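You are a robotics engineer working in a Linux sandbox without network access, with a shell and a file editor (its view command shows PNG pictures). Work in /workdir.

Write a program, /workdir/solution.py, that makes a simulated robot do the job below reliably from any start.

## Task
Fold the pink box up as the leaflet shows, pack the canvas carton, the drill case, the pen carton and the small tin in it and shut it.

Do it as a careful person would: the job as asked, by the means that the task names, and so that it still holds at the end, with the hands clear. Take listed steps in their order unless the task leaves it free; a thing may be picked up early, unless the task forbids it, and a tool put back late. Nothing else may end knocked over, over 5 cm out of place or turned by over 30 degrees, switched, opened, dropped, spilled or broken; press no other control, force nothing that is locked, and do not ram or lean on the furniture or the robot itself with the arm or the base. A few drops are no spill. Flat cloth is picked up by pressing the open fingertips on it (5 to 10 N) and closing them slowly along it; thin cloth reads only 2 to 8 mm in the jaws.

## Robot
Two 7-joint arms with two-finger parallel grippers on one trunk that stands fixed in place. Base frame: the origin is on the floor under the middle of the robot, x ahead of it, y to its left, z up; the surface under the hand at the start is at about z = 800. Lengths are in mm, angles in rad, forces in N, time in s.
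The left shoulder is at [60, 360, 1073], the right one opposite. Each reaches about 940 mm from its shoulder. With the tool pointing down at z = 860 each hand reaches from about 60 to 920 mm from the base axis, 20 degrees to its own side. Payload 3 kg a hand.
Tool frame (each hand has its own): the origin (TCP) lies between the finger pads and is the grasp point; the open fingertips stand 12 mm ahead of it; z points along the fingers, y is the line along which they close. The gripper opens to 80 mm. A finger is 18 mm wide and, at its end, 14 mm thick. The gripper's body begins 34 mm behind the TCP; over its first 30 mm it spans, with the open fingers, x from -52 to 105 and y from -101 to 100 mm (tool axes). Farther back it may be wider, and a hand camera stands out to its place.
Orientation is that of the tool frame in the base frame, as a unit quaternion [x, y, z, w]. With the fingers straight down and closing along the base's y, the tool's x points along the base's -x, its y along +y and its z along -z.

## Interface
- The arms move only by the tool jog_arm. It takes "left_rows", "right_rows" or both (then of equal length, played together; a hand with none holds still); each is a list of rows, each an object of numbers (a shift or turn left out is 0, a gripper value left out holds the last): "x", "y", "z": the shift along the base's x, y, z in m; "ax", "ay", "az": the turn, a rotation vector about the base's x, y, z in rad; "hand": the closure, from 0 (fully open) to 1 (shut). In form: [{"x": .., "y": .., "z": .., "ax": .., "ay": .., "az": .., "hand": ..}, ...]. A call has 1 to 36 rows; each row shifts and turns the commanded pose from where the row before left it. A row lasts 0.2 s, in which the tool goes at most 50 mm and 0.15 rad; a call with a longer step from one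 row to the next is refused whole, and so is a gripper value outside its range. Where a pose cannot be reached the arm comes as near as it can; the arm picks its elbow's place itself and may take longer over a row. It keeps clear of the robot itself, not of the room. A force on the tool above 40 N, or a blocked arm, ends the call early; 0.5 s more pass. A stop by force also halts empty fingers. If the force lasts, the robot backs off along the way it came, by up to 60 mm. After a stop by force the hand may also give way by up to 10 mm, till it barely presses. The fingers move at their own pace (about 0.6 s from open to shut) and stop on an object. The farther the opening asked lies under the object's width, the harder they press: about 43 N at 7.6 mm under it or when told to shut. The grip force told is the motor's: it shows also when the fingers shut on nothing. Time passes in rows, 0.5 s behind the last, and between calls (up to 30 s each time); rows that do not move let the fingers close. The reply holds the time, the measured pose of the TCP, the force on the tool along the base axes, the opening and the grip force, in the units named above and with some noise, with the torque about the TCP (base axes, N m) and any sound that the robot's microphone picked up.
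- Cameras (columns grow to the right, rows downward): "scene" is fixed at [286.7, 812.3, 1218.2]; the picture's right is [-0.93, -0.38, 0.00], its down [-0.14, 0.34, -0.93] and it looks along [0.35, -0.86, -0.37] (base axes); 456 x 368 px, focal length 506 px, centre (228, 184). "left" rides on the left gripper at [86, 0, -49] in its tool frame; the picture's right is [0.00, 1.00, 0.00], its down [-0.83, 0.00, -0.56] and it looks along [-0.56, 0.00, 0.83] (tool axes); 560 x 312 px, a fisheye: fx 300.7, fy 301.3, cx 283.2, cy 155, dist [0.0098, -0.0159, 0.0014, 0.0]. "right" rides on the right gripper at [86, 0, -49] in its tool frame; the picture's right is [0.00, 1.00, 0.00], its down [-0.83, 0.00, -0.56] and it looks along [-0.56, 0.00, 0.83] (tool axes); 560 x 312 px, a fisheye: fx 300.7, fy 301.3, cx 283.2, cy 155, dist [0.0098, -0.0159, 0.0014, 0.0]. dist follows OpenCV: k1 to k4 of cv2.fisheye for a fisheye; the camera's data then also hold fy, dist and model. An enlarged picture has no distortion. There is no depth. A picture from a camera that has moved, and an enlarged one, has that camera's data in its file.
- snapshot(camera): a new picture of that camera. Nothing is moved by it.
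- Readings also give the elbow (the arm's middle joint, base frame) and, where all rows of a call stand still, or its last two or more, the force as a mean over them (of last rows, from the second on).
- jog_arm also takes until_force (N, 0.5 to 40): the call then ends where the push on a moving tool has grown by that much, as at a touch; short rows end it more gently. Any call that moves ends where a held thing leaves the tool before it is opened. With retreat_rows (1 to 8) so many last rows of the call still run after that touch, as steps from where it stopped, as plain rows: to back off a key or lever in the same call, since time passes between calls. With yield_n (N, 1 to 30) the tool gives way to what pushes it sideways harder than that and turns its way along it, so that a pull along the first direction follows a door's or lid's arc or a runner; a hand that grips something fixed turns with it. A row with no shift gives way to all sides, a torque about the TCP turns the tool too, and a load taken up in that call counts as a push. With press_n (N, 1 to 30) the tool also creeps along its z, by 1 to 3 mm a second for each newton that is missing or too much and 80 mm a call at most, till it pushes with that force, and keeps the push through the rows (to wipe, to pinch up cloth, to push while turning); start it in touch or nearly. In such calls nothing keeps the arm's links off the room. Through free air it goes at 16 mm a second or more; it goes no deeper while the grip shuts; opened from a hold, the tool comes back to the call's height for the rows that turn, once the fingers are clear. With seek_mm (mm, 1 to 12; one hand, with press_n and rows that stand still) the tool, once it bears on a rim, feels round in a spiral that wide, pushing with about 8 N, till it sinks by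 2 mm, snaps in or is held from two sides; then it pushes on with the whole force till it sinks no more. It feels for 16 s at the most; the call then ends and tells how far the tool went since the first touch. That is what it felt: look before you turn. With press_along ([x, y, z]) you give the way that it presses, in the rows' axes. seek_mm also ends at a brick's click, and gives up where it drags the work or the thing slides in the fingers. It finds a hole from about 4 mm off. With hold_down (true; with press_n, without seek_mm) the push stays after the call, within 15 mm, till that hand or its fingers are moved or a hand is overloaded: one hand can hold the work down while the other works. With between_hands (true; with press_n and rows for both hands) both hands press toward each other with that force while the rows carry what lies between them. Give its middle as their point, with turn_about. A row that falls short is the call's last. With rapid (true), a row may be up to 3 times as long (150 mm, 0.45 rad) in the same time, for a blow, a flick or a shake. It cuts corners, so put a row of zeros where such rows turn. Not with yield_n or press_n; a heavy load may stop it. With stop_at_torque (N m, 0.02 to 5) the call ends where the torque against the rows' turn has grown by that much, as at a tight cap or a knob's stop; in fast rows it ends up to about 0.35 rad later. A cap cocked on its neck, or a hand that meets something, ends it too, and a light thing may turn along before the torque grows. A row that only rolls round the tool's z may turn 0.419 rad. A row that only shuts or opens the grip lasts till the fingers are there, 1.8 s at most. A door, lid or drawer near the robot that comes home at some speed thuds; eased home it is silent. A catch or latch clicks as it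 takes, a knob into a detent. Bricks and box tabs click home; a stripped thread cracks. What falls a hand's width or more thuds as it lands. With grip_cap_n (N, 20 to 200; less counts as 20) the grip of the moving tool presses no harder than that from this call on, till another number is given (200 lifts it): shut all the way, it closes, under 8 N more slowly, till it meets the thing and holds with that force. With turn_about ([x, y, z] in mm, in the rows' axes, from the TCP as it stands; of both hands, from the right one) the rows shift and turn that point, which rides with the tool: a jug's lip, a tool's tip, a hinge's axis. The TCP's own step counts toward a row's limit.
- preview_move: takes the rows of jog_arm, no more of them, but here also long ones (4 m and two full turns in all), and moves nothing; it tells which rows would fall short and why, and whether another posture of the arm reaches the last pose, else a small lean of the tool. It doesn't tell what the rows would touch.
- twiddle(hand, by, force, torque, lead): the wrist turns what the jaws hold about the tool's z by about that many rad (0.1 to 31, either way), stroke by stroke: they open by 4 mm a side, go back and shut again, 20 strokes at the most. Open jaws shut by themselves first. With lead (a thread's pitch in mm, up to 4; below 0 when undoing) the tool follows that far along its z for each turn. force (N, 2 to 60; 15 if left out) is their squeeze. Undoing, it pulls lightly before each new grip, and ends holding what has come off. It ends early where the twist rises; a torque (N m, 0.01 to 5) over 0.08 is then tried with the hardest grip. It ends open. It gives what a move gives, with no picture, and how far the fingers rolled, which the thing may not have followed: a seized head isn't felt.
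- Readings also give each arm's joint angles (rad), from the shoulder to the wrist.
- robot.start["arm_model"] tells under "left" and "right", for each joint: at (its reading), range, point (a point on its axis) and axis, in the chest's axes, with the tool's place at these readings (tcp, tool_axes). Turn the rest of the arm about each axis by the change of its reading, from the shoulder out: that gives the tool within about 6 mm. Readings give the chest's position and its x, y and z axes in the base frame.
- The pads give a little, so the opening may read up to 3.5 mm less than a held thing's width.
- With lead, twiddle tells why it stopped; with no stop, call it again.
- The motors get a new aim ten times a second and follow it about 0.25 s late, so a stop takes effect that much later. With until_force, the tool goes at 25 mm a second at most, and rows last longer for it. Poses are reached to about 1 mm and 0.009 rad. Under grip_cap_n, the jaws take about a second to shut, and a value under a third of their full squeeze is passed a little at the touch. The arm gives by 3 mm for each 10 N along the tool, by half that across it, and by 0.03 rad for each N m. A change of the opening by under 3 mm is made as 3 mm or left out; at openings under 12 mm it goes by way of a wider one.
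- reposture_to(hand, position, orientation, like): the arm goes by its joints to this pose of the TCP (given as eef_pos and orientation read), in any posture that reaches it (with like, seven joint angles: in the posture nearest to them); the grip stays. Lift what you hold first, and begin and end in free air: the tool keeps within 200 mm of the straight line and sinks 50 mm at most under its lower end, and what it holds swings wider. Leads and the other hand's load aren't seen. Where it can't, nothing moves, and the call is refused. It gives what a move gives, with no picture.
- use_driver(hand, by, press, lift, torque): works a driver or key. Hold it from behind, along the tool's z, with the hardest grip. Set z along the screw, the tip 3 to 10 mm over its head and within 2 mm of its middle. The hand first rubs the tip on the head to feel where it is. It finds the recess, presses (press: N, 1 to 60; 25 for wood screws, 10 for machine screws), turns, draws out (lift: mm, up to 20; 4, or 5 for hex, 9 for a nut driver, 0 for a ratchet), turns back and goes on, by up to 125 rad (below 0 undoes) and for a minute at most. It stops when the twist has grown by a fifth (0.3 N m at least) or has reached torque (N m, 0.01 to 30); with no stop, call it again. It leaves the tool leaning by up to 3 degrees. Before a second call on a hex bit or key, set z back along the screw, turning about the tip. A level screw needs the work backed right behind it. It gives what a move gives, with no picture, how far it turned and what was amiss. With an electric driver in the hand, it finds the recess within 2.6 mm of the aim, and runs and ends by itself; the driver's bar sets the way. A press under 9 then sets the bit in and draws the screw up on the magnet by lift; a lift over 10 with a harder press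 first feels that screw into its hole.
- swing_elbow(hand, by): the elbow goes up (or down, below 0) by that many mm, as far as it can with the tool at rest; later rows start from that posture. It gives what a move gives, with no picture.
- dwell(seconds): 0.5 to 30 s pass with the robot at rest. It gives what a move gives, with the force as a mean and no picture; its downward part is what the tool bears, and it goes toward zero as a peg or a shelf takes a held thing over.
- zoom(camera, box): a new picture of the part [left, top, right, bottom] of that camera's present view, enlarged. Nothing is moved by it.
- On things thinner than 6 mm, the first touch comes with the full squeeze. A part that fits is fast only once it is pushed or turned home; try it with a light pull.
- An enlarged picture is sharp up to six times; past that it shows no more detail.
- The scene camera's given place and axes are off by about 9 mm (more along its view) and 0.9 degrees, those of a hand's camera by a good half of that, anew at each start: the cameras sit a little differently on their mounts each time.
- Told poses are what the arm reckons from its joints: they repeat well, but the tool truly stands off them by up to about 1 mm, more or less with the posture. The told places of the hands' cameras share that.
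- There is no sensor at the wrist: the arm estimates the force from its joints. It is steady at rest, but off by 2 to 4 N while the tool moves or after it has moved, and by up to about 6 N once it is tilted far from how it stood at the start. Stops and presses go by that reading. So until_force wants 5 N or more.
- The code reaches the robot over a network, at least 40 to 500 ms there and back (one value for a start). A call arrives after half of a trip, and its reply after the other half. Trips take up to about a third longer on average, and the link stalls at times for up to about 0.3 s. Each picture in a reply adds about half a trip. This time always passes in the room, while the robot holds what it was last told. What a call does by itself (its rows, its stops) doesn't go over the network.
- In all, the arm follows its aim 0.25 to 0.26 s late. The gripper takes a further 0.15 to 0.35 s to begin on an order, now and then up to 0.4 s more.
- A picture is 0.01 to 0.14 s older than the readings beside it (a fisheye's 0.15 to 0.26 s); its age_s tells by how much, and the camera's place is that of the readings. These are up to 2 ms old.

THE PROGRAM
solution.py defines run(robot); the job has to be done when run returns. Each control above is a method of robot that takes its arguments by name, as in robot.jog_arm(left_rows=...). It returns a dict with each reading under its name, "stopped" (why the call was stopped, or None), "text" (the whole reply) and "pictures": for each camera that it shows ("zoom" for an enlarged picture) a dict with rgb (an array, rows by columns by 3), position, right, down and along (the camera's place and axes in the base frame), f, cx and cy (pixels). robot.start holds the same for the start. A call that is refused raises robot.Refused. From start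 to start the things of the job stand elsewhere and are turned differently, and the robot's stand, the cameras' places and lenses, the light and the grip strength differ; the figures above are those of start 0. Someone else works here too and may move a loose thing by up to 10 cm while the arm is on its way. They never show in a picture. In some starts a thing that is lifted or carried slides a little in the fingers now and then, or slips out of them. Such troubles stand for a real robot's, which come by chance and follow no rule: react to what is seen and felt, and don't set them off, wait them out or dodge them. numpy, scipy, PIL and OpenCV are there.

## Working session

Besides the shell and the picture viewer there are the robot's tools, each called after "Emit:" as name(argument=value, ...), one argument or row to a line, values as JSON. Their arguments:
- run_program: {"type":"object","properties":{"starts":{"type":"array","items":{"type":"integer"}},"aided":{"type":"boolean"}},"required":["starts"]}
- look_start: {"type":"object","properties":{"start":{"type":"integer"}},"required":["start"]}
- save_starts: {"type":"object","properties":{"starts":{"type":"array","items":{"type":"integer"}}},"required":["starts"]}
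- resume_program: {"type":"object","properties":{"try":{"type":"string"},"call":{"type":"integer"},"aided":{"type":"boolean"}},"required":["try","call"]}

Start 0 reads:
time_s: 0.0
left_eef_pos: [544.5, 214.4, 1043.1]
left_orientation: [0.0, 1.0, 0.0, 0.0]
left_wrist_force: [0.0, 0.0, 0.0]
left_torque: [0.0, 0.0, 0.0]
left_gripper_width: 80.0
left_gripper_force: 0.1
left_joint angles: [0.19, -0.093, 0.099, 2.253, 0.01, 0.981, 0.283]
left_elbow: [109.9, 342.1, 1395.1]
right_eef_pos: [528.2, -306.1, 1070.6]
right_orientation: [0.0, 1.0, 0.0, 0.001]
right_wrist_force: [0.0, 0.0, 0.0]
right_torque: [0.0, 0.0, 0.0]
right_gripper_width: 80.0
right_gripper_force: 0.0
right_joint angles: [0.038, -0.227, 0.073, 2.323, 0.019, 1.042, 0.099]
right_elbow: [68.9, -354.0, 1398.9]
chest position: [-0.1, -0.0, 1073.1]
chest axes: [[1.0, 0.0, 0.0], [0.0, 1.0, 0.0], [0.0, 0.0, 1.0]]
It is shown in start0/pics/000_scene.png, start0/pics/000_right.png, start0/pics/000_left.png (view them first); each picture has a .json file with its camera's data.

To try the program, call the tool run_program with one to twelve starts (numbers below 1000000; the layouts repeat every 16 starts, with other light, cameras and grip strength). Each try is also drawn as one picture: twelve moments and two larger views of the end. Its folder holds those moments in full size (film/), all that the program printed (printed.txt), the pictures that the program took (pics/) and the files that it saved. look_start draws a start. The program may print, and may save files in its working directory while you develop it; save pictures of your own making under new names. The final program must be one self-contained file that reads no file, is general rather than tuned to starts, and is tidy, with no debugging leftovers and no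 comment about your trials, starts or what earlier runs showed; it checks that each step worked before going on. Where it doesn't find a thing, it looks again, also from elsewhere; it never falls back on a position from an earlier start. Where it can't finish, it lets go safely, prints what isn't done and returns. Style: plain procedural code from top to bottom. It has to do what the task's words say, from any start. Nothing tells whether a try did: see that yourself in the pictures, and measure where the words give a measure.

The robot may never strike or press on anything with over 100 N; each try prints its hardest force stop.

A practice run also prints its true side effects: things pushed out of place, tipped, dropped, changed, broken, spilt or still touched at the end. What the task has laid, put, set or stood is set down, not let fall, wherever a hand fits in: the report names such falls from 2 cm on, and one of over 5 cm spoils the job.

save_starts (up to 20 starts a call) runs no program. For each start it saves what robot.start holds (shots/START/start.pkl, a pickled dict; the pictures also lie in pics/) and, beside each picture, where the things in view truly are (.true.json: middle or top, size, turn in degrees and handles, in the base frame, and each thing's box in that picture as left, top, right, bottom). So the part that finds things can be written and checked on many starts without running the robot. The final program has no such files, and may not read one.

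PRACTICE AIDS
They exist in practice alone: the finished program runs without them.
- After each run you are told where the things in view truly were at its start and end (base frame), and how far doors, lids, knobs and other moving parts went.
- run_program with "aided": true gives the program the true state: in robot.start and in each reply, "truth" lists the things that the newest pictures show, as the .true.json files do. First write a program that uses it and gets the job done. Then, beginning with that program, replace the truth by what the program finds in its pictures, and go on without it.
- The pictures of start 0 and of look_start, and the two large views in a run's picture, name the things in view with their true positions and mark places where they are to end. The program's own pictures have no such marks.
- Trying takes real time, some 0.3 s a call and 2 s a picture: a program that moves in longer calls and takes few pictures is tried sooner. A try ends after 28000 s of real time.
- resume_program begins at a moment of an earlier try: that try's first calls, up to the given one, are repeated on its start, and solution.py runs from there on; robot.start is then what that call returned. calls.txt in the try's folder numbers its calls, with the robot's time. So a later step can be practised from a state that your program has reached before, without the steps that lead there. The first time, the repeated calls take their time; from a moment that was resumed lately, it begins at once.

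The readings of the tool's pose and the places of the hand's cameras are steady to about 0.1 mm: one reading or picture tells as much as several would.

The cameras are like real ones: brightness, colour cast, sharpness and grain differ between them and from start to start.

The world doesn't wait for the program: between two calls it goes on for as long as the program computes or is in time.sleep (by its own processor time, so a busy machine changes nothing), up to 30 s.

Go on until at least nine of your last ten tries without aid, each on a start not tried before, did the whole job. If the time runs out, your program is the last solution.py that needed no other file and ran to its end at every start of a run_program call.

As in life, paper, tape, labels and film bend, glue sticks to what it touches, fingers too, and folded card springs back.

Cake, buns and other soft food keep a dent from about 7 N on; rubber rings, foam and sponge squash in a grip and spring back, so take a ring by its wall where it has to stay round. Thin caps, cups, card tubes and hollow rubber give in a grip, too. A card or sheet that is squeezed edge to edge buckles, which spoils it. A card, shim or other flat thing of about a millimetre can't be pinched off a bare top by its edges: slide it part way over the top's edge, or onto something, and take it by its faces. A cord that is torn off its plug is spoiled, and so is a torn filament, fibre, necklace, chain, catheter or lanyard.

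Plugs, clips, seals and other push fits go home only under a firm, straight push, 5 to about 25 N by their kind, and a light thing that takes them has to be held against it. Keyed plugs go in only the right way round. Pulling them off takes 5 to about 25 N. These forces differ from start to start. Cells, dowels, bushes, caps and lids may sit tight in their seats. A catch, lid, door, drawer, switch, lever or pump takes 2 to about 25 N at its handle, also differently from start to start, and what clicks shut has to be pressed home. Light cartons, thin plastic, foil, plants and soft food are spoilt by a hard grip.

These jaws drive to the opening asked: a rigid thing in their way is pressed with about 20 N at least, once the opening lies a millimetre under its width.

```bash
cd /workdir; ls -laR . | head -60; cat start0/pics/*.json; nproc; python3 -V; python3 -c "import cv2, scipy, numpy; print(cv2.__version__, scipy.__version__, numpy.__version__)"; pip list 2>/dev/null
```

```text
.:
total 16
drwxr-xr-x  4 agent agent 4096 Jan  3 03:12 .
drwxr-xr-x 22 root  root  4096 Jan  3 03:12 ..
drwxr-xr-x  2 agent agent 4096 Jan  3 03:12 pics
drwxr-xr-x  3 agent agent 4096 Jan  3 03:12 start0

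./pics:
total 8
drwxr-xr-x 2 agent agent 4096 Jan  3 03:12 .
drwxr-xr-x 4 agent agent 4096 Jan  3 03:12 ..

./start0:
total 12
drwxr-xr-x 3 agent agent 4096 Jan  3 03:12 .
drwxr-xr-x 4 agent agent 4096 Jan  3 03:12 ..
drwxr-xr-x 2 agent agent 4096 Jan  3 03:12 pics

./start0/pics:
total 808
drwxr-xr-x 2 agent agent   4096 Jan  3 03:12 .
drwxr-xr-x 3 agent agent   4096 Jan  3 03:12 ..
-rw-r--r-- 1 agent agent    266 Jan  1  1970 000_left.json
-rw-r--r-- 1 agent agent 217437 Jan  1  1970 000_left.png
-rw-r--r-- 1 agent agent    267 Jan  1  1970 000_right.json
-rw-r--r-- 1 agent agent 279757 Jan  1  1970 000_right.png
-rw-r--r-- 1 agent agent    196 Jan  1  1970 000_scene.json
-rw-r--r-- 1 agent agent 302071 Jan  1  1970 000_scene.png
{"position": [459.1, 215.6, 1091.7], "right": [-0.0007, 1.0, 0.0007], "down": [0.8264, 0.0002, 0.5631], "along": [0.5631, 0.0011, -0.8264], "f": 300.7, "cx": 283.2, "cy": 155.0, "fy": 301.3, "dist": [0.0098, -0.0159, 0.0014, 0.0], "model": "fisheye", "age_s": 0.225}{"position": [442.5, -305.6, 1118.3], "right": [-0.0006, 1.0, 0.0004], "down": [0.8253, 0.0003, 0.5648], "along": [0.5648, 0.0007, -0.8253], "f": 300.7, "cx": 283.2, "cy": 155.0, "fy": 301.3, "dist": [0.0098, -0.0159, 0.0014, 0.0], "model": "fisheye", "age_s": 0.212}{"position": [286.7, 812.3, 1218.2], "right": [-0.9267, -0.3759, 0.0], "down": [-0.1395, 0.3438, -0.9286], "along": [0.3491, -0.8605, -0.371], "f": 505.5, "cx": 228.0, "cy": 184.0, "age_s": 0.052}2
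Python 3.13.15
4.12.0 1.16.1 2.3.5
```

View /workdir/start0/pics/000_scene.png

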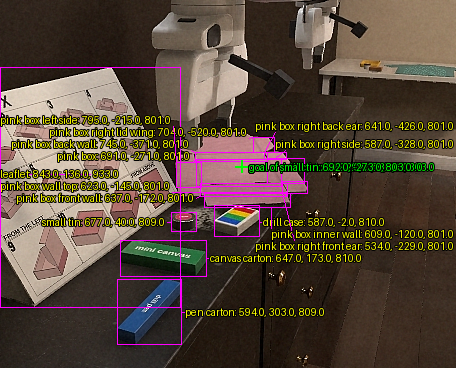

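View /workdir/start0/pics/000_left.png

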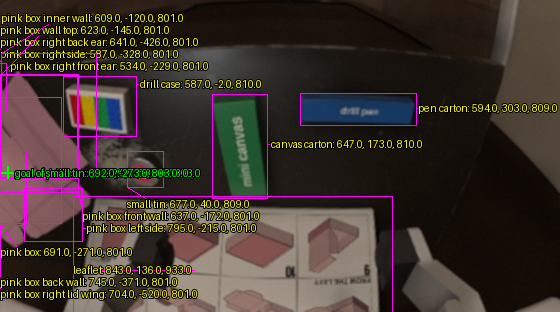

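View /workdir/start0/pics/000_right.png

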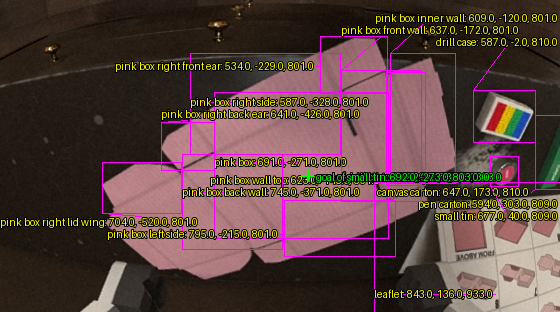

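Emit:
save_starts(
  starts=[0,1,2,3,4,5,6,7,8,9,10,11,12,13,14,15],
)

```text
shots/0: start.pkl, pics/000_scene.true.json, pics/000_right.true.json, pics/000_left.true.json
shots/1: start.pkl, pics/000_scene.true.json, pics/000_right.true.json, pics/000_left.true.json
shots/2: start.pkl, pics/000_scene.true.json, pics/000_right.true.json, pics/000_left.true.json
shots/3: start.pkl, pics/000_scene.true.json, pics/000_right.true.json, pics/000_left.true.json
shots/4: start.pkl, pics/000_scene.true.json, pics/000_right.true.json, pics/000_left.true.json
shots/5: start.pkl, pics/000_scene.true.json, pics/000_right.true.json, pics/000_left.true.json
shots/6: start.pkl, pics/000_scene.true.json, pics/000_right.true.json, pics/000_left.true.json
shots/7: start.pkl, pics/000_scene.true.json, pics/000_right.true.json, pics/000_left.true.json
shots/8: start.pkl, pics/000_scene.true.json, pics/000_right.true.json, pics/000_left.true.json
shots/9: start.pkl, pics/000_scene.true.json, pics/000_right.true.json, pics/000_left.true.json
shots/10: start.pkl, pics/000_scene.true.json, pics/000_right.true.json, pics/000_left.true.json
shots/11: start.pkl, pics/000_scene.true.json, pics/000_right.true.json, pics/000_left.true.json
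shots/12: start.pkl, pics/000_scene.true.json, pics/000_right.true.json, pics/000_left.true.json
shots/13: start.pkl, pics/000_scene.true.json, pics/000_right.true.json, pics/000_left.true.json
shots/14: start.pkl, pics/000_scene.true.json, pics/000_right.true.json, pics/000_left.true.json
shots/15: start.pkl, pics/000_scene.true.json, pics/000_right.true.json, pics/000_left.true.json
```

```bash
cd /workdir; ls -R shots/0 pics; python3 -c "
import json,pickle
for c in ['scene','right','left']:
    d=json.load(open(f'shots/0/pics/000_{c}.true.json'))
    print(c, type(d))
    for t in (d if isinstance(d,list) else d.items()): print('  ',t)
s=pickle.load(open('shots/0/start.pkl','rb'))
for k,v in s.items():
    if k!='pictures': print(k,':',v)
"
```

```text
pics:

shots/0:
pics
start.pkl

shots/0/pics:
000_left.json
000_left.png
000_left.true.json
000_right.json
000_right.png
000_right.true.json
000_scene.json
000_scene.png
000_scene.true.json
scene <class 'dict'>
   ('time_s', 0.0)
   ('things', [{'name': 'pink box', 'centre': [691.0, -271.0, 801.0], 'size': [183.0, 173.0, 3.0], 'yaw': -152.0, 'tilt': 0, 'foot_top_z': [800.0, 803.0], 'box': [196, 159, 281, 186]}, {'name': 'canvas carton', 'centre': [647.0, 173.0, 810.0], 'size': [130.0, 45.0, 20.0], 'yaw': -176.0, 'tilt': 0, 'foot_top_z': [800.0, 820.0], 'box': [120, 240, 206, 276]}, {'name': 'pink box inside', 'top': [692.0, -273.0, 803.0], 'size': [156.0, 136.0], 'yaw': -152.0}, {'name': 'drill case', 'centre': [587.0, -2.0, 810.0], 'size': [85.0, 52.0, 20.0], 'yaw': 80.0, 'tilt': 0, 'foot_top_z': [800.0, 820.0], 'box': [214, 205, 259, 236]}, {'name': 'pen carton', 'centre': [594.0, 303.0, 809.0], 'size': [125.0, 26.0, 18.0], 'yaw': 90.0, 'tilt': 0, 'foot_top_z': [800.0, 818.0], 'box': [117, 279, 181, 344]}, {'name':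 'small tin', 'centre': [677.0, 40.0, 809.0], 'size': [45.0, 45.0, 19.0], 'yaw': 26.0, 'tilt': 0, 'foot_top_z': [800.0, 819.0], 'box': [171, 212, 196, 231]}, {'name': 'pink box right side', 'centre': [587.0, -328.0, 801.0], 'moves': 'turns', 'axis': [-0.48, 0.88, 0.0], 'pivot': [611.0, -315.0, 801.0], 'now': 0.0, 'shut_open': [90.0, 0.0], 'box': [267, 158, 304, 183]}, {'name': 'pink box right front ear', 'centre': [534.0, -229.0, 801.0], 'handles': [[527.0, -207.0, 801.0]], 'moves': 'turns', 'axis': [0.88, 0.48, 0.0], 'pivot': [547.0, -255.0, 801.0], 'now': -0.0, 'shut_open': [90.0, 0.0], 'box': [282, 181, 307, 193]}, {'name': 'pink box right back ear', 'centre': [641.0, -426.0, 801.0], 'handles': [[655.0, -444.0, 801.0]], 'moves': 'turns', 'axis': [-0.88, -0.48, 0.0], 'pivot': [626.0, -401.0, 801.0], 'now': 0.0, 'shut_open': [90.0, 0.0], 'box': [264, 152, 286, 159]}, {'name': 'pink box front wall', 'centre': [637.0, -172.0, 801.0], 'moves': 'turns', 'axis': [0.88, 0.48, 0.0], 'pivot': [650.0, -195.0, 801.0], 'now': -0.0, 'shut_open': [90.0, 0.0], 'box': [200, 183, 287, 196]}, {'name': 'pink box wall top', 'centre': [623.0, -145.0, 801.0], 'moves': 'turns', 'axis': [0.88, 0.48, 0.0], 'pivot': [624.0, -149.0, 801.0], 'now': -0.0, 'shut_open': [90.0, 0.0], 'box': [204, 192, 286, 196]}, {'name': 'pink box inner wall', 'centre': [609.0, -120.0, 801.0], 'handles': [[600.0, -104.0, 801.0]], 'moves': 'turns', 'axis': [0.88, 0.48, 0.0], 'pivot': [621.0, -143.0, 801.0], 'now': -0.0, 'shut_open': [90.0, 0.0], 'box': [204, 193, 290, 207]}, {'name': 'leaflet', 'centre': [843.0, 136.0, 933.0], 'size': [420.0, 193.0, 265.0], 'yaw': -92.0, 'tilt': 0, 'foot_top_z': [800.0, 1065.0], 'box': [0, 67, 180, 307]}, {'name': 'pink box back wall', 'centre': [745.0, -371.0, 801.0], 'moves': 'turns',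 'axis': [-0.88, -0.48, 0.0], 'pivot': [732.0, -347.0, 801.0], 'now': -0.0, 'shut_open': [90.0, 0.0], 'box': [195, 152, 267, 161]}, {'name': 'pink box right lid wing', 'centre': [704.0, -520.0, 801.0], 'handles': [[695.0, -539.0, 801.0]], 'moves': 'turns', 'axis': [-0.48, 0.88, 0.0], 'pivot': [720.0, -507.0, 801.0], 'now': 0.0, 'shut_open': [90.0, 0.0], 'box': [253, 137, 274, 152]}, {'name': 'pink box left side', 'centre': [795.0, -215.0, 801.0], 'moves': 'turns', 'axis': [0.48, -0.88, 0.0], 'pivot': [771.0, -228.0, 801.0], 'now': 0.0, 'shut_open': [90.0, 0.0], 'box': [176, 162, 201, 187]}])
right <class 'dict'>
   ('time_s', 0.0)
   ('things', [{'name': 'pink box', 'centre': [691.0, -271.0, 801.0], 'size': [183.0, 173.0, 3.0], 'yaw': -152.0, 'tilt': 0, 'foot_top_z': [800.0, 803.0], 'box': [214, 92, 388, 238]}, {'name': 'canvas carton', 'centre': [647.0, 173.0, 810.0], 'size': [130.0, 45.0, 20.0], 'yaw': -176.0, 'tilt': 0, 'foot_top_z': [800.0, 820.0], 'box': [535, 115, 581, 189]}, {'name': 'pink box inside', 'top': [692.0, -273.0, 803.0], 'size': [156.0, 136.0], 'yaw': -152.0}, {'name': 'drill case', 'centre': [587.0, -2.0, 810.0], 'size': [85.0, 52.0, 20.0], 'yaw': 80.0, 'tilt': 0, 'foot_top_z': [800.0, 820.0], 'box': [473, 90, 535, 142]}, {'name': 'pen carton', 'centre': [594.0, 303.0, 809.0], 'size': [125.0, 26.0, 18.0], 'yaw': 90.0, 'tilt': 0, 'foot_top_z': [800.0, 818.0], 'box': [581, 121, 617, 141]}, {'name': 'small tin', 'centre': [677.0, 40.0, 809.0], 'size': [45.0, 45.0, 19.0], 'yaw': 26.0, 'tilt': 0, 'foot_top_z': [800.0, 819.0], 'box': [490, 156, 518, 186]}, {'name': 'pink box right side', 'centre': [587.0, -328.0, 801.0], 'moves': 'turns', 'axis': [-0.48, 0.88, 0.0], 'pivot': [611.0, -315.0, 801.0], 'now': 0.0, 'shut_open': [90.0, 0.0], 'box': [190, 53, 340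, 154]}, {'name': 'pink box right front ear', 'centre': [534.0, -229.0, 801.0], 'handles': [[527.0, -207.0, 801.0]], 'moves': 'turns', 'axis': [0.88, 0.48, 0.0], 'pivot': [547.0, -255.0, 801.0], 'now': -0.0, 'shut_open': [90.0, 0.0], 'box': [320, 36, 387, 93]}, {'name': 'pink box right back ear', 'centre': [641.0, -426.0, 801.0], 'handles': [[655.0, -444.0, 801.0]], 'moves': 'turns', 'axis': [-0.88, -0.48, 0.0], 'pivot': [626.0, -401.0, 801.0], 'now': 0.0, 'shut_open': [90.0, 0.0], 'box': [161, 122, 214, 170]}, {'name': 'pink box front wall', 'centre': [637.0, -172.0, 801.0], 'moves': 'turns', 'axis': [0.88, 0.48, 0.0], 'pivot': [650.0, -195.0, 801.0], 'now': -0.0, 'shut_open': [90.0, 0.0], 'box': [341, 70, 421, 201]}, {'name': 'pink box wall top', 'centre': [623.0, -145.0, 801.0], 'moves': 'turns', 'axis': [0.88, 0.48, 0.0], 'pivot': [624.0, -149.0, 801.0], 'now': -0.0, 'shut_open': [90.0, 0.0], 'box': [386, 72, 425, 185]}, {'name': 'pink box inner wall', 'centre': [609.0, -120.0, 801.0], 'handles': [[600.0, -104.0, 801.0]], 'moves': 'turns', 'axis': [0.88, 0.48, 0.0], 'pivot': [621.0, -143.0, 801.0], 'now': -0.0, 'shut_open': [90.0, 0.0], 'box': [390, 53, 455, 183]}, {'name': 'leaflet', 'centre': [843.0, 136.0, 933.0], 'size': [420.0, 193.0, 265.0], 'yaw': -92.0, 'tilt': 0, 'foot_top_z': [800.0, 1065.0], 'box': [374, 182, 620, 411]}, {'name': 'pink box back wall', 'centre': [745.0, -371.0, 801.0], 'moves': 'turns', 'axis': [-0.88, -0.48, 0.0], 'pivot': [732.0, -347.0, 801.0], 'now': -0.0, 'shut_open': [90.0, 0.0], 'box': [182, 154, 282, 249]}, {'name': 'pink box right lid wing', 'centre': [704.0, -520.0, 801.0], 'handles': [[695.0, -539.0, 801.0]], 'moves': 'turns', 'axis': [-0.48, 0.88, 0.0], 'pivot': [720.0, -507.0, 801.0], 'now': 0.0, 'shut_open': [90.0, 0.0], 'box':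 [102, 162, 181, 213]}, {'name': 'pink box left side', 'centre': [795.0, -215.0, 801.0], 'moves': 'turns', 'axis': [0.48, -0.88, 0.0], 'pivot': [771.0, -228.0, 801.0], 'now': 0.0, 'shut_open': [90.0, 0.0], 'box': [284, 200, 395, 256]}])
left <class 'dict'>
   ('time_s', 0.0)
   ('things', [{'name': 'pink box', 'centre': [691.0, -271.0, 801.0], 'size': [183.0, 173.0, 3.0], 'yaw': -152.0, 'tilt': 0, 'foot_top_z': [800.0, 803.0], 'box': [-28, 97, 61, 223]}, {'name': 'canvas carton', 'centre': [647.0, 173.0, 810.0], 'size': [130.0, 45.0, 20.0], 'yaw': -176.0, 'tilt': 0, 'foot_top_z': [800.0, 820.0], 'box': [212, 94, 267, 198]}, {'name': 'pink box inside', 'top': [692.0, -273.0, 803.0], 'size': [156.0, 136.0], 'yaw': -152.0}, {'name': 'drill case', 'centre': [587.0, -2.0, 810.0], 'size': [85.0, 52.0, 20.0], 'yaw': 80.0, 'tilt': 0, 'foot_top_z': [800.0, 820.0], 'box': [63, 76, 136, 136]}, {'name': 'pen carton', 'centre': [594.0, 303.0, 809.0], 'size': [125.0, 26.0, 18.0], 'yaw': 90.0, 'tilt': 0, 'foot_top_z': [800.0, 818.0], 'box': [300, 93, 416, 125]}, {'name': 'small tin', 'centre': [677.0, 40.0, 809.0], 'size': [45.0, 45.0, 19.0], 'yaw': 26.0, 'tilt': 0, 'foot_top_z': [800.0, 819.0], 'box': [127, 151, 163, 187]}, {'name': 'pink box right side', 'centre': [587.0, -328.0, 801.0], 'moves': 'turns', 'axis': [-0.48, 0.88, 0.0], 'pivot': [611.0, -315.0, 801.0], 'now': 0.0, 'shut_open': [90.0, 0.0], 'box': [-43, 78, -5, 151]}, {'name': 'pink box right front ear', 'centre': [534.0, -229.0, 801.0], 'handles': [[527.0, -207.0, 801.0]], 'moves': 'turns', 'axis': [0.88, 0.48, 0.0], 'pivot': [547.0, -255.0, 801.0], 'now': -0.0, 'shut_open': [90.0, 0.0], 'box': [-27, 63, 6, 111]}, {'name': 'pink box right back ear', 'centre': [641.0, -426.0, 801.0], 'handles': [[655.0, -444.0, 801.0]], 'moves':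 'turns', 'axis': [-0.88, -0.48, 0.0], 'pivot': [626.0, -401.0, 801.0], 'now': 0.0, 'shut_open': [90.0, 0.0], 'box': [-46, 131, -30, 162]}, {'name': 'pink box front wall', 'centre': [637.0, -172.0, 801.0], 'moves': 'turns', 'axis': [0.88, 0.48, 0.0], 'pivot': [650.0, -195.0, 801.0], 'now': -0.0, 'shut_open': [90.0, 0.0], 'box': [-10, 74, 78, 192]}, {'name': 'pink box wall top', 'centre': [623.0, -145.0, 801.0], 'moves': 'turns', 'axis': [0.88, 0.48, 0.0], 'pivot': [624.0, -149.0, 801.0], 'now': -0.0, 'shut_open': [90.0, 0.0], 'box': [0, 75, 77, 178]}, {'name': 'pink box inner wall', 'centre': [609.0, -120.0, 801.0], 'handles': [[600.0, -104.0, 801.0]], 'moves': 'turns', 'axis': [0.88, 0.48, 0.0], 'pivot': [621.0, -143.0, 801.0], 'now': -0.0, 'shut_open': [90.0, 0.0], 'box': [1, 53, 96, 177]}, {'name': 'leaflet', 'centre': [843.0, 136.0, 933.0], 'size': [420.0, 193.0, 265.0], 'yaw': -92.0, 'tilt': 0, 'foot_top_z': [800.0, 1065.0], 'box': [73, 196, 392, 346]}, {'name': 'pink box back wall', 'centre': [745.0, -371.0, 801.0], 'moves': 'turns', 'axis': [-0.88, -0.48, 0.0], 'pivot': [732.0, -347.0, 801.0], 'now': -0.0, 'shut_open': [90.0, 0.0], 'box': [-34, 151, 26, 225]}, {'name': 'pink box right lid wing', 'centre': [704.0, -520.0, 801.0], 'handles': [[695.0, -539.0, 801.0]], 'moves': 'turns', 'axis': [-0.48, 0.88, 0.0], 'pivot': [720.0, -507.0, 801.0], 'now': 0.0, 'shut_open': [90.0, 0.0], 'box': [-51, 158, -32, 190]}, {'name': 'pink box left side', 'centre': [795.0, -215.0, 801.0], 'moves': 'turns', 'axis': [0.48, -0.88, 0.0], 'pivot': [771.0, -228.0, 801.0], 'now': 0.0, 'shut_open': [90.0, 0.0], 'box': [24, 188, 82, 241]}])
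stopped : None
text : time_s: 0.0
left_eef_pos: [544.5, 214.4, 1043.1]
left_orientation: [0.0, 1.0, 0.0, 0.0]
left_wrist_force: [0.0, 0.0, 0.0]
left_torque: [0.0, 0.0, 0.0]
left_gripper_width: 80.0
left_gripper_force: 0.1
left_joint angles: [0.19, -0.093, 0.099, 2.253, 0.01, 0.981, 0.283]
left_elbow: [109.9, 342.1, 1395.1]
right_eef_pos: [528.2, -306.1, 1070.6]
right_orientation: [0.0, 1.0, 0.0, 0.001]
right_wrist_force: [0.0, 0.0, 0.0]
right_torque: [0.0, 0.0, 0.0]
right_gripper_width: 80.0
right_gripper_force: 0.0
right_joint angles: [0.038, -0.227, 0.073, 2.323, 0.019, 1.042, 0.099]
right_elbow: [68.9, -354.0, 1398.9]
chest position: [-0.1, -0.0, 1073.1]
chest axes: [[1.0, 0.0, 0.0], [0.0, 1.0, 0.0], [0.0, 0.0, 1.0]]
time_s : 0.0
left_eef_pos : [544.5, 214.4, 1043.1]
left_orientation : [0.0, 1.0, 0.0, 0.0]
left_wrist_force : [0.0, 0.0, 0.0]
left_torque : [0.0, 0.0, 0.0]
left_gripper_width : 80.0
left_gripper_force : 0.1
left_joint angles : [0.19, -0.093, 0.099, 2.253, 0.01, 0.981, 0.283]
left_elbow : [109.9, 342.1, 1395.1]
right_eef_pos : [528.2, -306.1, 1070.6]
right_orientation : [0.0, 1.0, 0.0, 0.001]
right_wrist_force : [0.0, 0.0, 0.0]
right_torque : [0.0, 0.0, 0.0]
right_gripper_width : 80.0
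right_gripper_force : 0.0
right_joint angles : [0.038, -0.227, 0.073, 2.323, 0.019, 1.042, 0.099]
right_elbow : [68.9, -354.0, 1398.9]
chest position : [-0.1, -0.0, 1073.1]
chest axes : [[1.0, 0.0, 0.0], [0.0, 1.0, 0.0], [0.0, 0.0, 1.0]]
arm_model : {'left': {'at': [0.19059, -0.09338, 0.09896, 2.25374, 0.011, 0.98088, 0.28292], 'range': [[-2.86234, 2.86234], [-1.72788, 1.72788], [-2.86234, 2.86234], [0.10472, 3.03687], [-2.86234, 2.86234], [-0.57596, 3.12414], [-3.64774, 2.07694]], 'point': [[60.0, 360.0, 0.0], [60.0, 360.0, 0.0], [31.1, 365.6, 314.6], [109.8, 342.1, 322.3], [460.0, 239.3, 177.1], [460.0, 239.3, 177.1], [544.5, 214.7, 70.1]], 'axis': [[0.0, 0.0, -1.0], [0.1895, 0.9819, 0.0], [0.0915, -0.0177, -0.9957], [0.2851, 0.9584, 0.0092], [-0.7978, 0.232, 0.5564], [0.2793, 0.9602, 0.0001], [0.0001, -0.0001, 1.0]], 'slides': [False, False, False, False, False, False, False], 'tcp': [544.5, 214.7, -29.9], 'tool_axes': [[-1.0, 0.0001, 0.0001], [0.0001, 1.0, 0.0001], [-0.0001, 0.0001, -1.0]]}, 'right': {'at': [0.03822, -0.22637, 0.07278, 2.32338, 0.01868, 1.04249, 0.10001], 'range': [[-2.86234, 2.86234], [-1.72788, 1.72788], [-2.86234, 2.86234], [0.10472, 3.03687], [-2.86234, 2.86234], [-0.57596, 3.12414], [-3.64774, 2.07694]], 'point': [[60.0, -360.0, 0.0], [60.0, -360.0, 0.0], [-10.9, -362.7, 307.9], [69.0, -353.6, 326.4], [440.4, -314.9, 204.7], [440.4, -314.9, 204.7], [528.2, -306.1, 97.8]], 'axis': [[0.0, 0.0, 1.0], [-0.0383, 0.9993, 0.0], [-0.2243, -0.0086, 0.9745], [-0.109, 0.9939, -0.0163], [0.8601, 0.0861, -0.5027], [-0.0997, 0.995, -0.0002], [0.0016, -0.0001, -1.0]], 'slides': [False, False, False, False, False, False, False], 'tcp': [528.3, -306.1, -2.2], 'tool_axes': [[-1.0, 0.0001, -0.0016], [0.0001, 1.0, -0.0001], [0.0016, -0.0001, -1.0]]}}
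```

```bash
cd /workdir; mkdir -p v; python3 -c "
import cv2,numpy as np
for name,cam in [('r','right'),('s','scene'),('l','left')]:
    ims=[cv2.imread(f'shots/{i}/pics/000_{cam}.png') for i in range(16)]
    for i,im in enumerate(ims): cv2.putText(im,str(i),(5,20),0,0.7,(0,255,255),2)
    cv2.imwrite(f'v/all_{name}.png',np.vstack([np.hstack(ims[r*4:r*4+4]) for r in range(4)]))
"
python3 -c "
import json
for i in range(16):
    T={}
    for c in ['scene','right','left']:
        for t in json.load(open(f'/workdir/shots/{i}/pics/000_{c}.true.json'))['things']: T[t['name']]=t
    print(i)
    for n in ['pink box','pink box inside','canvas carton','drill case','pen carton','small tin','leaflet']:
        t=T.get(n,{}); print('   ',n,t.get('centre',t.get('top')),t.get('size'),t.get('yaw'))
    print('   ',[n for n in T if not n.startswith('pink box') and n not in ['canvas carton','drill case','pen carton','small tin','leaflet']], len(T))
"
```

```text
0
    pink box [691.0, -271.0, 801.0] [183.0, 173.0, 3.0] -152.0
    pink box inside [692.0, -273.0, 803.0] [156.0, 136.0] -152.0
    canvas carton [647.0, 173.0, 810.0] [130.0, 45.0, 20.0] -176.0
    drill case [587.0, -2.0, 810.0] [85.0, 52.0, 20.0] 80.0
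    pen carton [594.0, 303.0, 809.0] [125.0, 26.0, 18.0] 90.0
    small tin [677.0, 40.0, 809.0] [45.0, 45.0, 19.0] 26.0
    leaflet [843.0, 136.0, 933.0] [420.0, 193.0, 265.0] -92.0
    [] 16
1
    pink box [608.0, -318.0, 801.0] [183.0, 173.0, 3.0] 178.0
    pink box inside [608.0, -319.0, 803.0] [156.0, 136.0] 178.0
    canvas carton [652.0, 211.0, 810.0] [130.0, 45.0, 20.0] 92.0
    drill case [635.0, -43.0, 810.0] [85.0, 52.0, 20.0] 165.0
    pen carton [535.0, 45.0, 809.0] [125.0, 26.0, 18.0] -108.0
    small tin [540.0, 157.0, 809.0] [45.0, 45.0, 19.0] 18.0
    leaflet [794.0, 140.0, 933.0] [420.0, 193.0, 265.0] -90.0
    [] 16
2
    pink box [642.0, -243.0, 801.0] [183.0, 173.0, 3.0] 160.0
    pink box inside [642.0, -244.0, 803.0] [156.0, 136.0] 160.0
    canvas carton [583.0, 284.0, 810.0] [130.0, 45.0, 20.0] 29.0
    drill case [590.0, 70.0, 810.0] [85.0, 52.0, 20.0] -97.0
    pen carton [523.0, 51.0, 809.0] [125.0, 26.0, 18.0] -84.0
    small tin [567.0, 177.0, 809.0] [45.0, 45.0, 19.0] -8.0
    leaflet [775.0, 206.0, 933.0] [420.0, 193.0, 265.0] -88.0
    [] 16
3
    pink box [617.0, -297.0, 801.0] [183.0, 173.0, 3.0] -155.0
    pink box inside [618.0, -298.0, 803.0] [156.0, 136.0] -155.0
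    canvas carton [631.0, 244.0, 810.0] [130.0, 45.0, 20.0] 95.0
    drill case [614.0, -17.0, 810.0] [85.0, 52.0, 20.0] 87.0
    pen carton [512.0, 146.0, 809.0] [125.0, 26.0, 18.0] -74.0
    small tin [594.0, 124.0, 809.0] [45.0, 45.0, 19.0] -153.0
    leaflet [779.0, 135.0, 933.0] [420.0, 193.0, 265.0] -91.0
    [] 16
4
    pink box [702.0, -402.0, 801.0] [183.0, 173.0, 3.0] -173.0
    pink box inside [702.0, -403.0, 803.0] [156.0, 136.0] -173.0
    canvas carton [720.0, 170.0, 810.0] [130.0, 45.0, 20.0] -93.0
    drill case [734.0, 14.0, 810.0] [85.0, 52.0, 20.0] -87.0
    pen carton [642.0, 65.0, 809.0] [125.0, 26.0, 18.0] -85.0
    small tin [650.0, -81.0, 809.0] [45.0, 45.0, 19.0] 101.0
    leaflet [894.0, 90.0, 933.0] [420.0, 193.0, 265.0] -90.0
    [] 13
5
    pink box [632.0, -310.0, 801.0] [183.0, 173.0, 3.0] 151.0
    pink box inside [631.0, -311.0, 803.0] [156.0, 136.0] 151.0
    canvas carton [592.0, 259.0, 810.0] [130.0, 45.0, 20.0] -65.0
    drill case [601.0, 8.0, 810.0] [85.0, 52.0, 20.0] -174.0
    pen carton [510.0, -56.0, 809.0] [125.0, 26.0, 18.0] -81.0
    small tin [564.0, 127.0, 809.0] [45.0, 45.0, 19.0] -22.0
    leaflet [794.0, 145.0, 933.0] [420.0, 193.0, 265.0] -89.0
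    [] 16
6
    pink box [691.0, -343.0, 801.0] [183.0, 173.0, 3.0] -169.0
    pink box inside [691.0, -345.0, 803.0] [156.0, 136.0] -169.0
    canvas carton [623.0, 249.0, 810.0] [130.0, 45.0, 20.0] 102.0
    drill case [591.0, -86.0, 810.0] [85.0, 52.0, 20.0] -158.0
    pen carton [511.0, 146.0, 809.0] [125.0, 26.0, 18.0] -94.0
    small tin [607.0, 16.0, 809.0] [45.0, 45.0, 19.0] -122.0
    leaflet [794.0, 147.0, 933.0] [420.0, 193.0, 265.0] -90.0
    [] 16
7
    pink box [677.0, -290.0, 801.0] [183.0, 173.0, 3.0] -165.0
    pink box inside [678.0, -292.0, 803.0] [156.0, 136.0] -165.0
    canvas carton [631.0, 155.0, 810.0] [130.0, 45.0, 20.0] 85.0
    drill case [538.0, 24.0, 810.0] [85.0, 52.0, 20.0] 75.0
    pen carton [552.0, 236.0, 809.0] [125.0, 26.0, 18.0] 96.0
    small tin [651.0, 6.0, 809.0] [45.0, 45.0, 19.0] 42.0
    leaflet [800.0, 185.0, 933.0] [420.0, 193.0, 265.0] -90.0
    [] 16
8
    pink box [688.0, -333.0, 801.0] [183.0, 173.0, 3.0] 147.0
    pink box inside [687.0, -334.0, 803.0] [156.0, 136.0] 147.0
    canvas carton [631.0, 258.0, 810.0] [130.0, 45.0, 20.0] 152.0
    drill case [645.0, -43.0, 810.0] [85.0, 52.0, 20.0] 134.0
    pen carton [576.0, 110.0, 809.0] [125.0, 26.0, 18.0] -86.0
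    small tin [651.0, 65.0, 809.0] [45.0, 45.0, 19.0] -171.0
    leaflet [831.0, 106.0, 933.0] [420.0, 193.0, 265.0] -85.0
    [] 16
9
    pink box [748.0, -290.0, 801.0] [183.0, 173.0, 3.0] 164.0
    pink box inside [748.0, -292.0, 803.0] [156.0, 136.0] 164.0
    canvas carton [675.0, 334.0, 810.0] [130.0, 45.0, 20.0] 64.0
    drill case [607.0, 35.0, 810.0] [85.0, 52.0, 20.0] -55.0
    pen carton [671.0, 164.0, 809.0] [125.0, 26.0, 18.0] -59.0
    small tin [649.0, -76.0, 809.0] [45.0, 45.0, 19.0] 2.0
    leaflet [844.0, 140.0, 933.0] [420.0, 193.0, 265.0] -90.0
    [] 16
10
    pink box [669.0, -291.0, 801.0] [183.0, 173.0, 3.0] 174.0
    pink box inside [669.0, -293.0, 803.0] [156.0, 136.0] 174.0
    canvas carton [578.0, 303.0, 810.0] [130.0, 45.0, 20.0] -166.0
    drill case [604.0, -19.0, 810.0] [85.0, 52.0, 20.0] 5.0
    pen carton [578.0, 126.0, 809.0] [125.0, 26.0, 18.0] -68.0
    small tin [508.0, -63.0, 809.0] [45.0, 45.0, 19.0] -57.0
    leaflet [776.0, 133.0, 933.0] [420.0, 193.0, 265.0] -89.0
    [] 16
11
    pink box [735.0, -335.0, 801.0] [183.0, 173.0, 3.0] 171.0
    pink box inside [734.0, -337.0, 803.0] [156.0, 136.0] 171.0
    canvas carton [545.0, 248.0, 810.0] [130.0, 45.0, 20.0] 107.0
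    drill case [601.0, -94.0, 810.0] [85.0, 52.0, 20.0] -124.0
    pen carton [607.0, 36.0, 809.0] [125.0, 26.0, 18.0] -5.0
    small tin [617.0, 119.0, 809.0] [45.0, 45.0, 19.0] -156.0
    leaflet [788.0, 117.0, 933.0] [420.0, 193.0, 265.0] -90.0
    [] 16
12
    pink box [722.0, -386.0, 801.0] [183.0, 173.0, 3.0] 161.0
    pink box inside [722.0, -388.0, 803.0] [156.0, 136.0] 161.0
    canvas carton [631.0, 98.0, 810.0] [130.0, 45.0, 20.0] -94.0
    drill case [602.0, -116.0, 810.0] [85.0, 52.0, 20.0] 44.0
    pen carton [546.0, 186.0, 809.0] [125.0, 26.0, 18.0] 119.0
    small tin [549.0, 16.0, 809.0] [45.0, 45.0, 19.0] -154.0
    leaflet None None None
    [] 16
13
    pink box [660.0, -290.0, 801.0] [183.0, 173.0, 3.0] -174.0
    pink box inside [660.0, -291.0, 803.0] [156.0, 136.0] -174.0
    canvas carton [636.0, 262.0, 810.0] [130.0, 45.0, 20.0] 89.0
    drill case [639.0, -19.0, 810.0] [85.0, 52.0, 20.0] -80.0
    pen carton [564.0, 200.0, 809.0] [125.0, 26.0, 18.0] 103.0
    small tin [653.0, 150.0, 809.0] [45.0, 45.0, 19.0] 172.0
    leaflet None None None
    [] 16
14
    pink box [692.0, -353.0, 801.0] [183.0, 173.0, 3.0] 160.0
    pink box inside [692.0, -355.0, 803.0] [156.0, 136.0] 160.0
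    canvas carton [629.0, 250.0, 810.0] [130.0, 45.0, 20.0] 89.0
    drill case [542.0, 27.0, 810.0] [85.0, 52.0, 20.0] -104.0
    pen carton [657.0, -50.0, 809.0] [125.0, 26.0, 18.0] -88.0
    small tin [545.0, 156.0, 809.0] [45.0, 45.0, 19.0] -130.0
    leaflet [794.0, 136.0, 933.0] [420.0, 193.0, 265.0] -91.0
    [] 16
15
    pink box [713.0, -335.0, 801.0] [183.0, 173.0, 3.0] 151.0
    pink box inside [712.0, -337.0, 803.0] [156.0, 136.0] 151.0
    canvas carton [634.0, 257.0, 810.0] [130.0, 45.0, 20.0] 97.0
    drill case [595.0, -97.0, 810.0] [85.0, 52.0, 20.0] 164.0
    pen carton [540.0, 200.0, 809.0] [125.0, 26.0, 18.0] -75.0
    small tin [581.0, 63.0, 809.0] [45.0, 45.0, 19.0] 61.0
    leaflet [794.0, 140.0, 933.0] [420.0, 193.0, 265.0] -90.0
    [] 16
```

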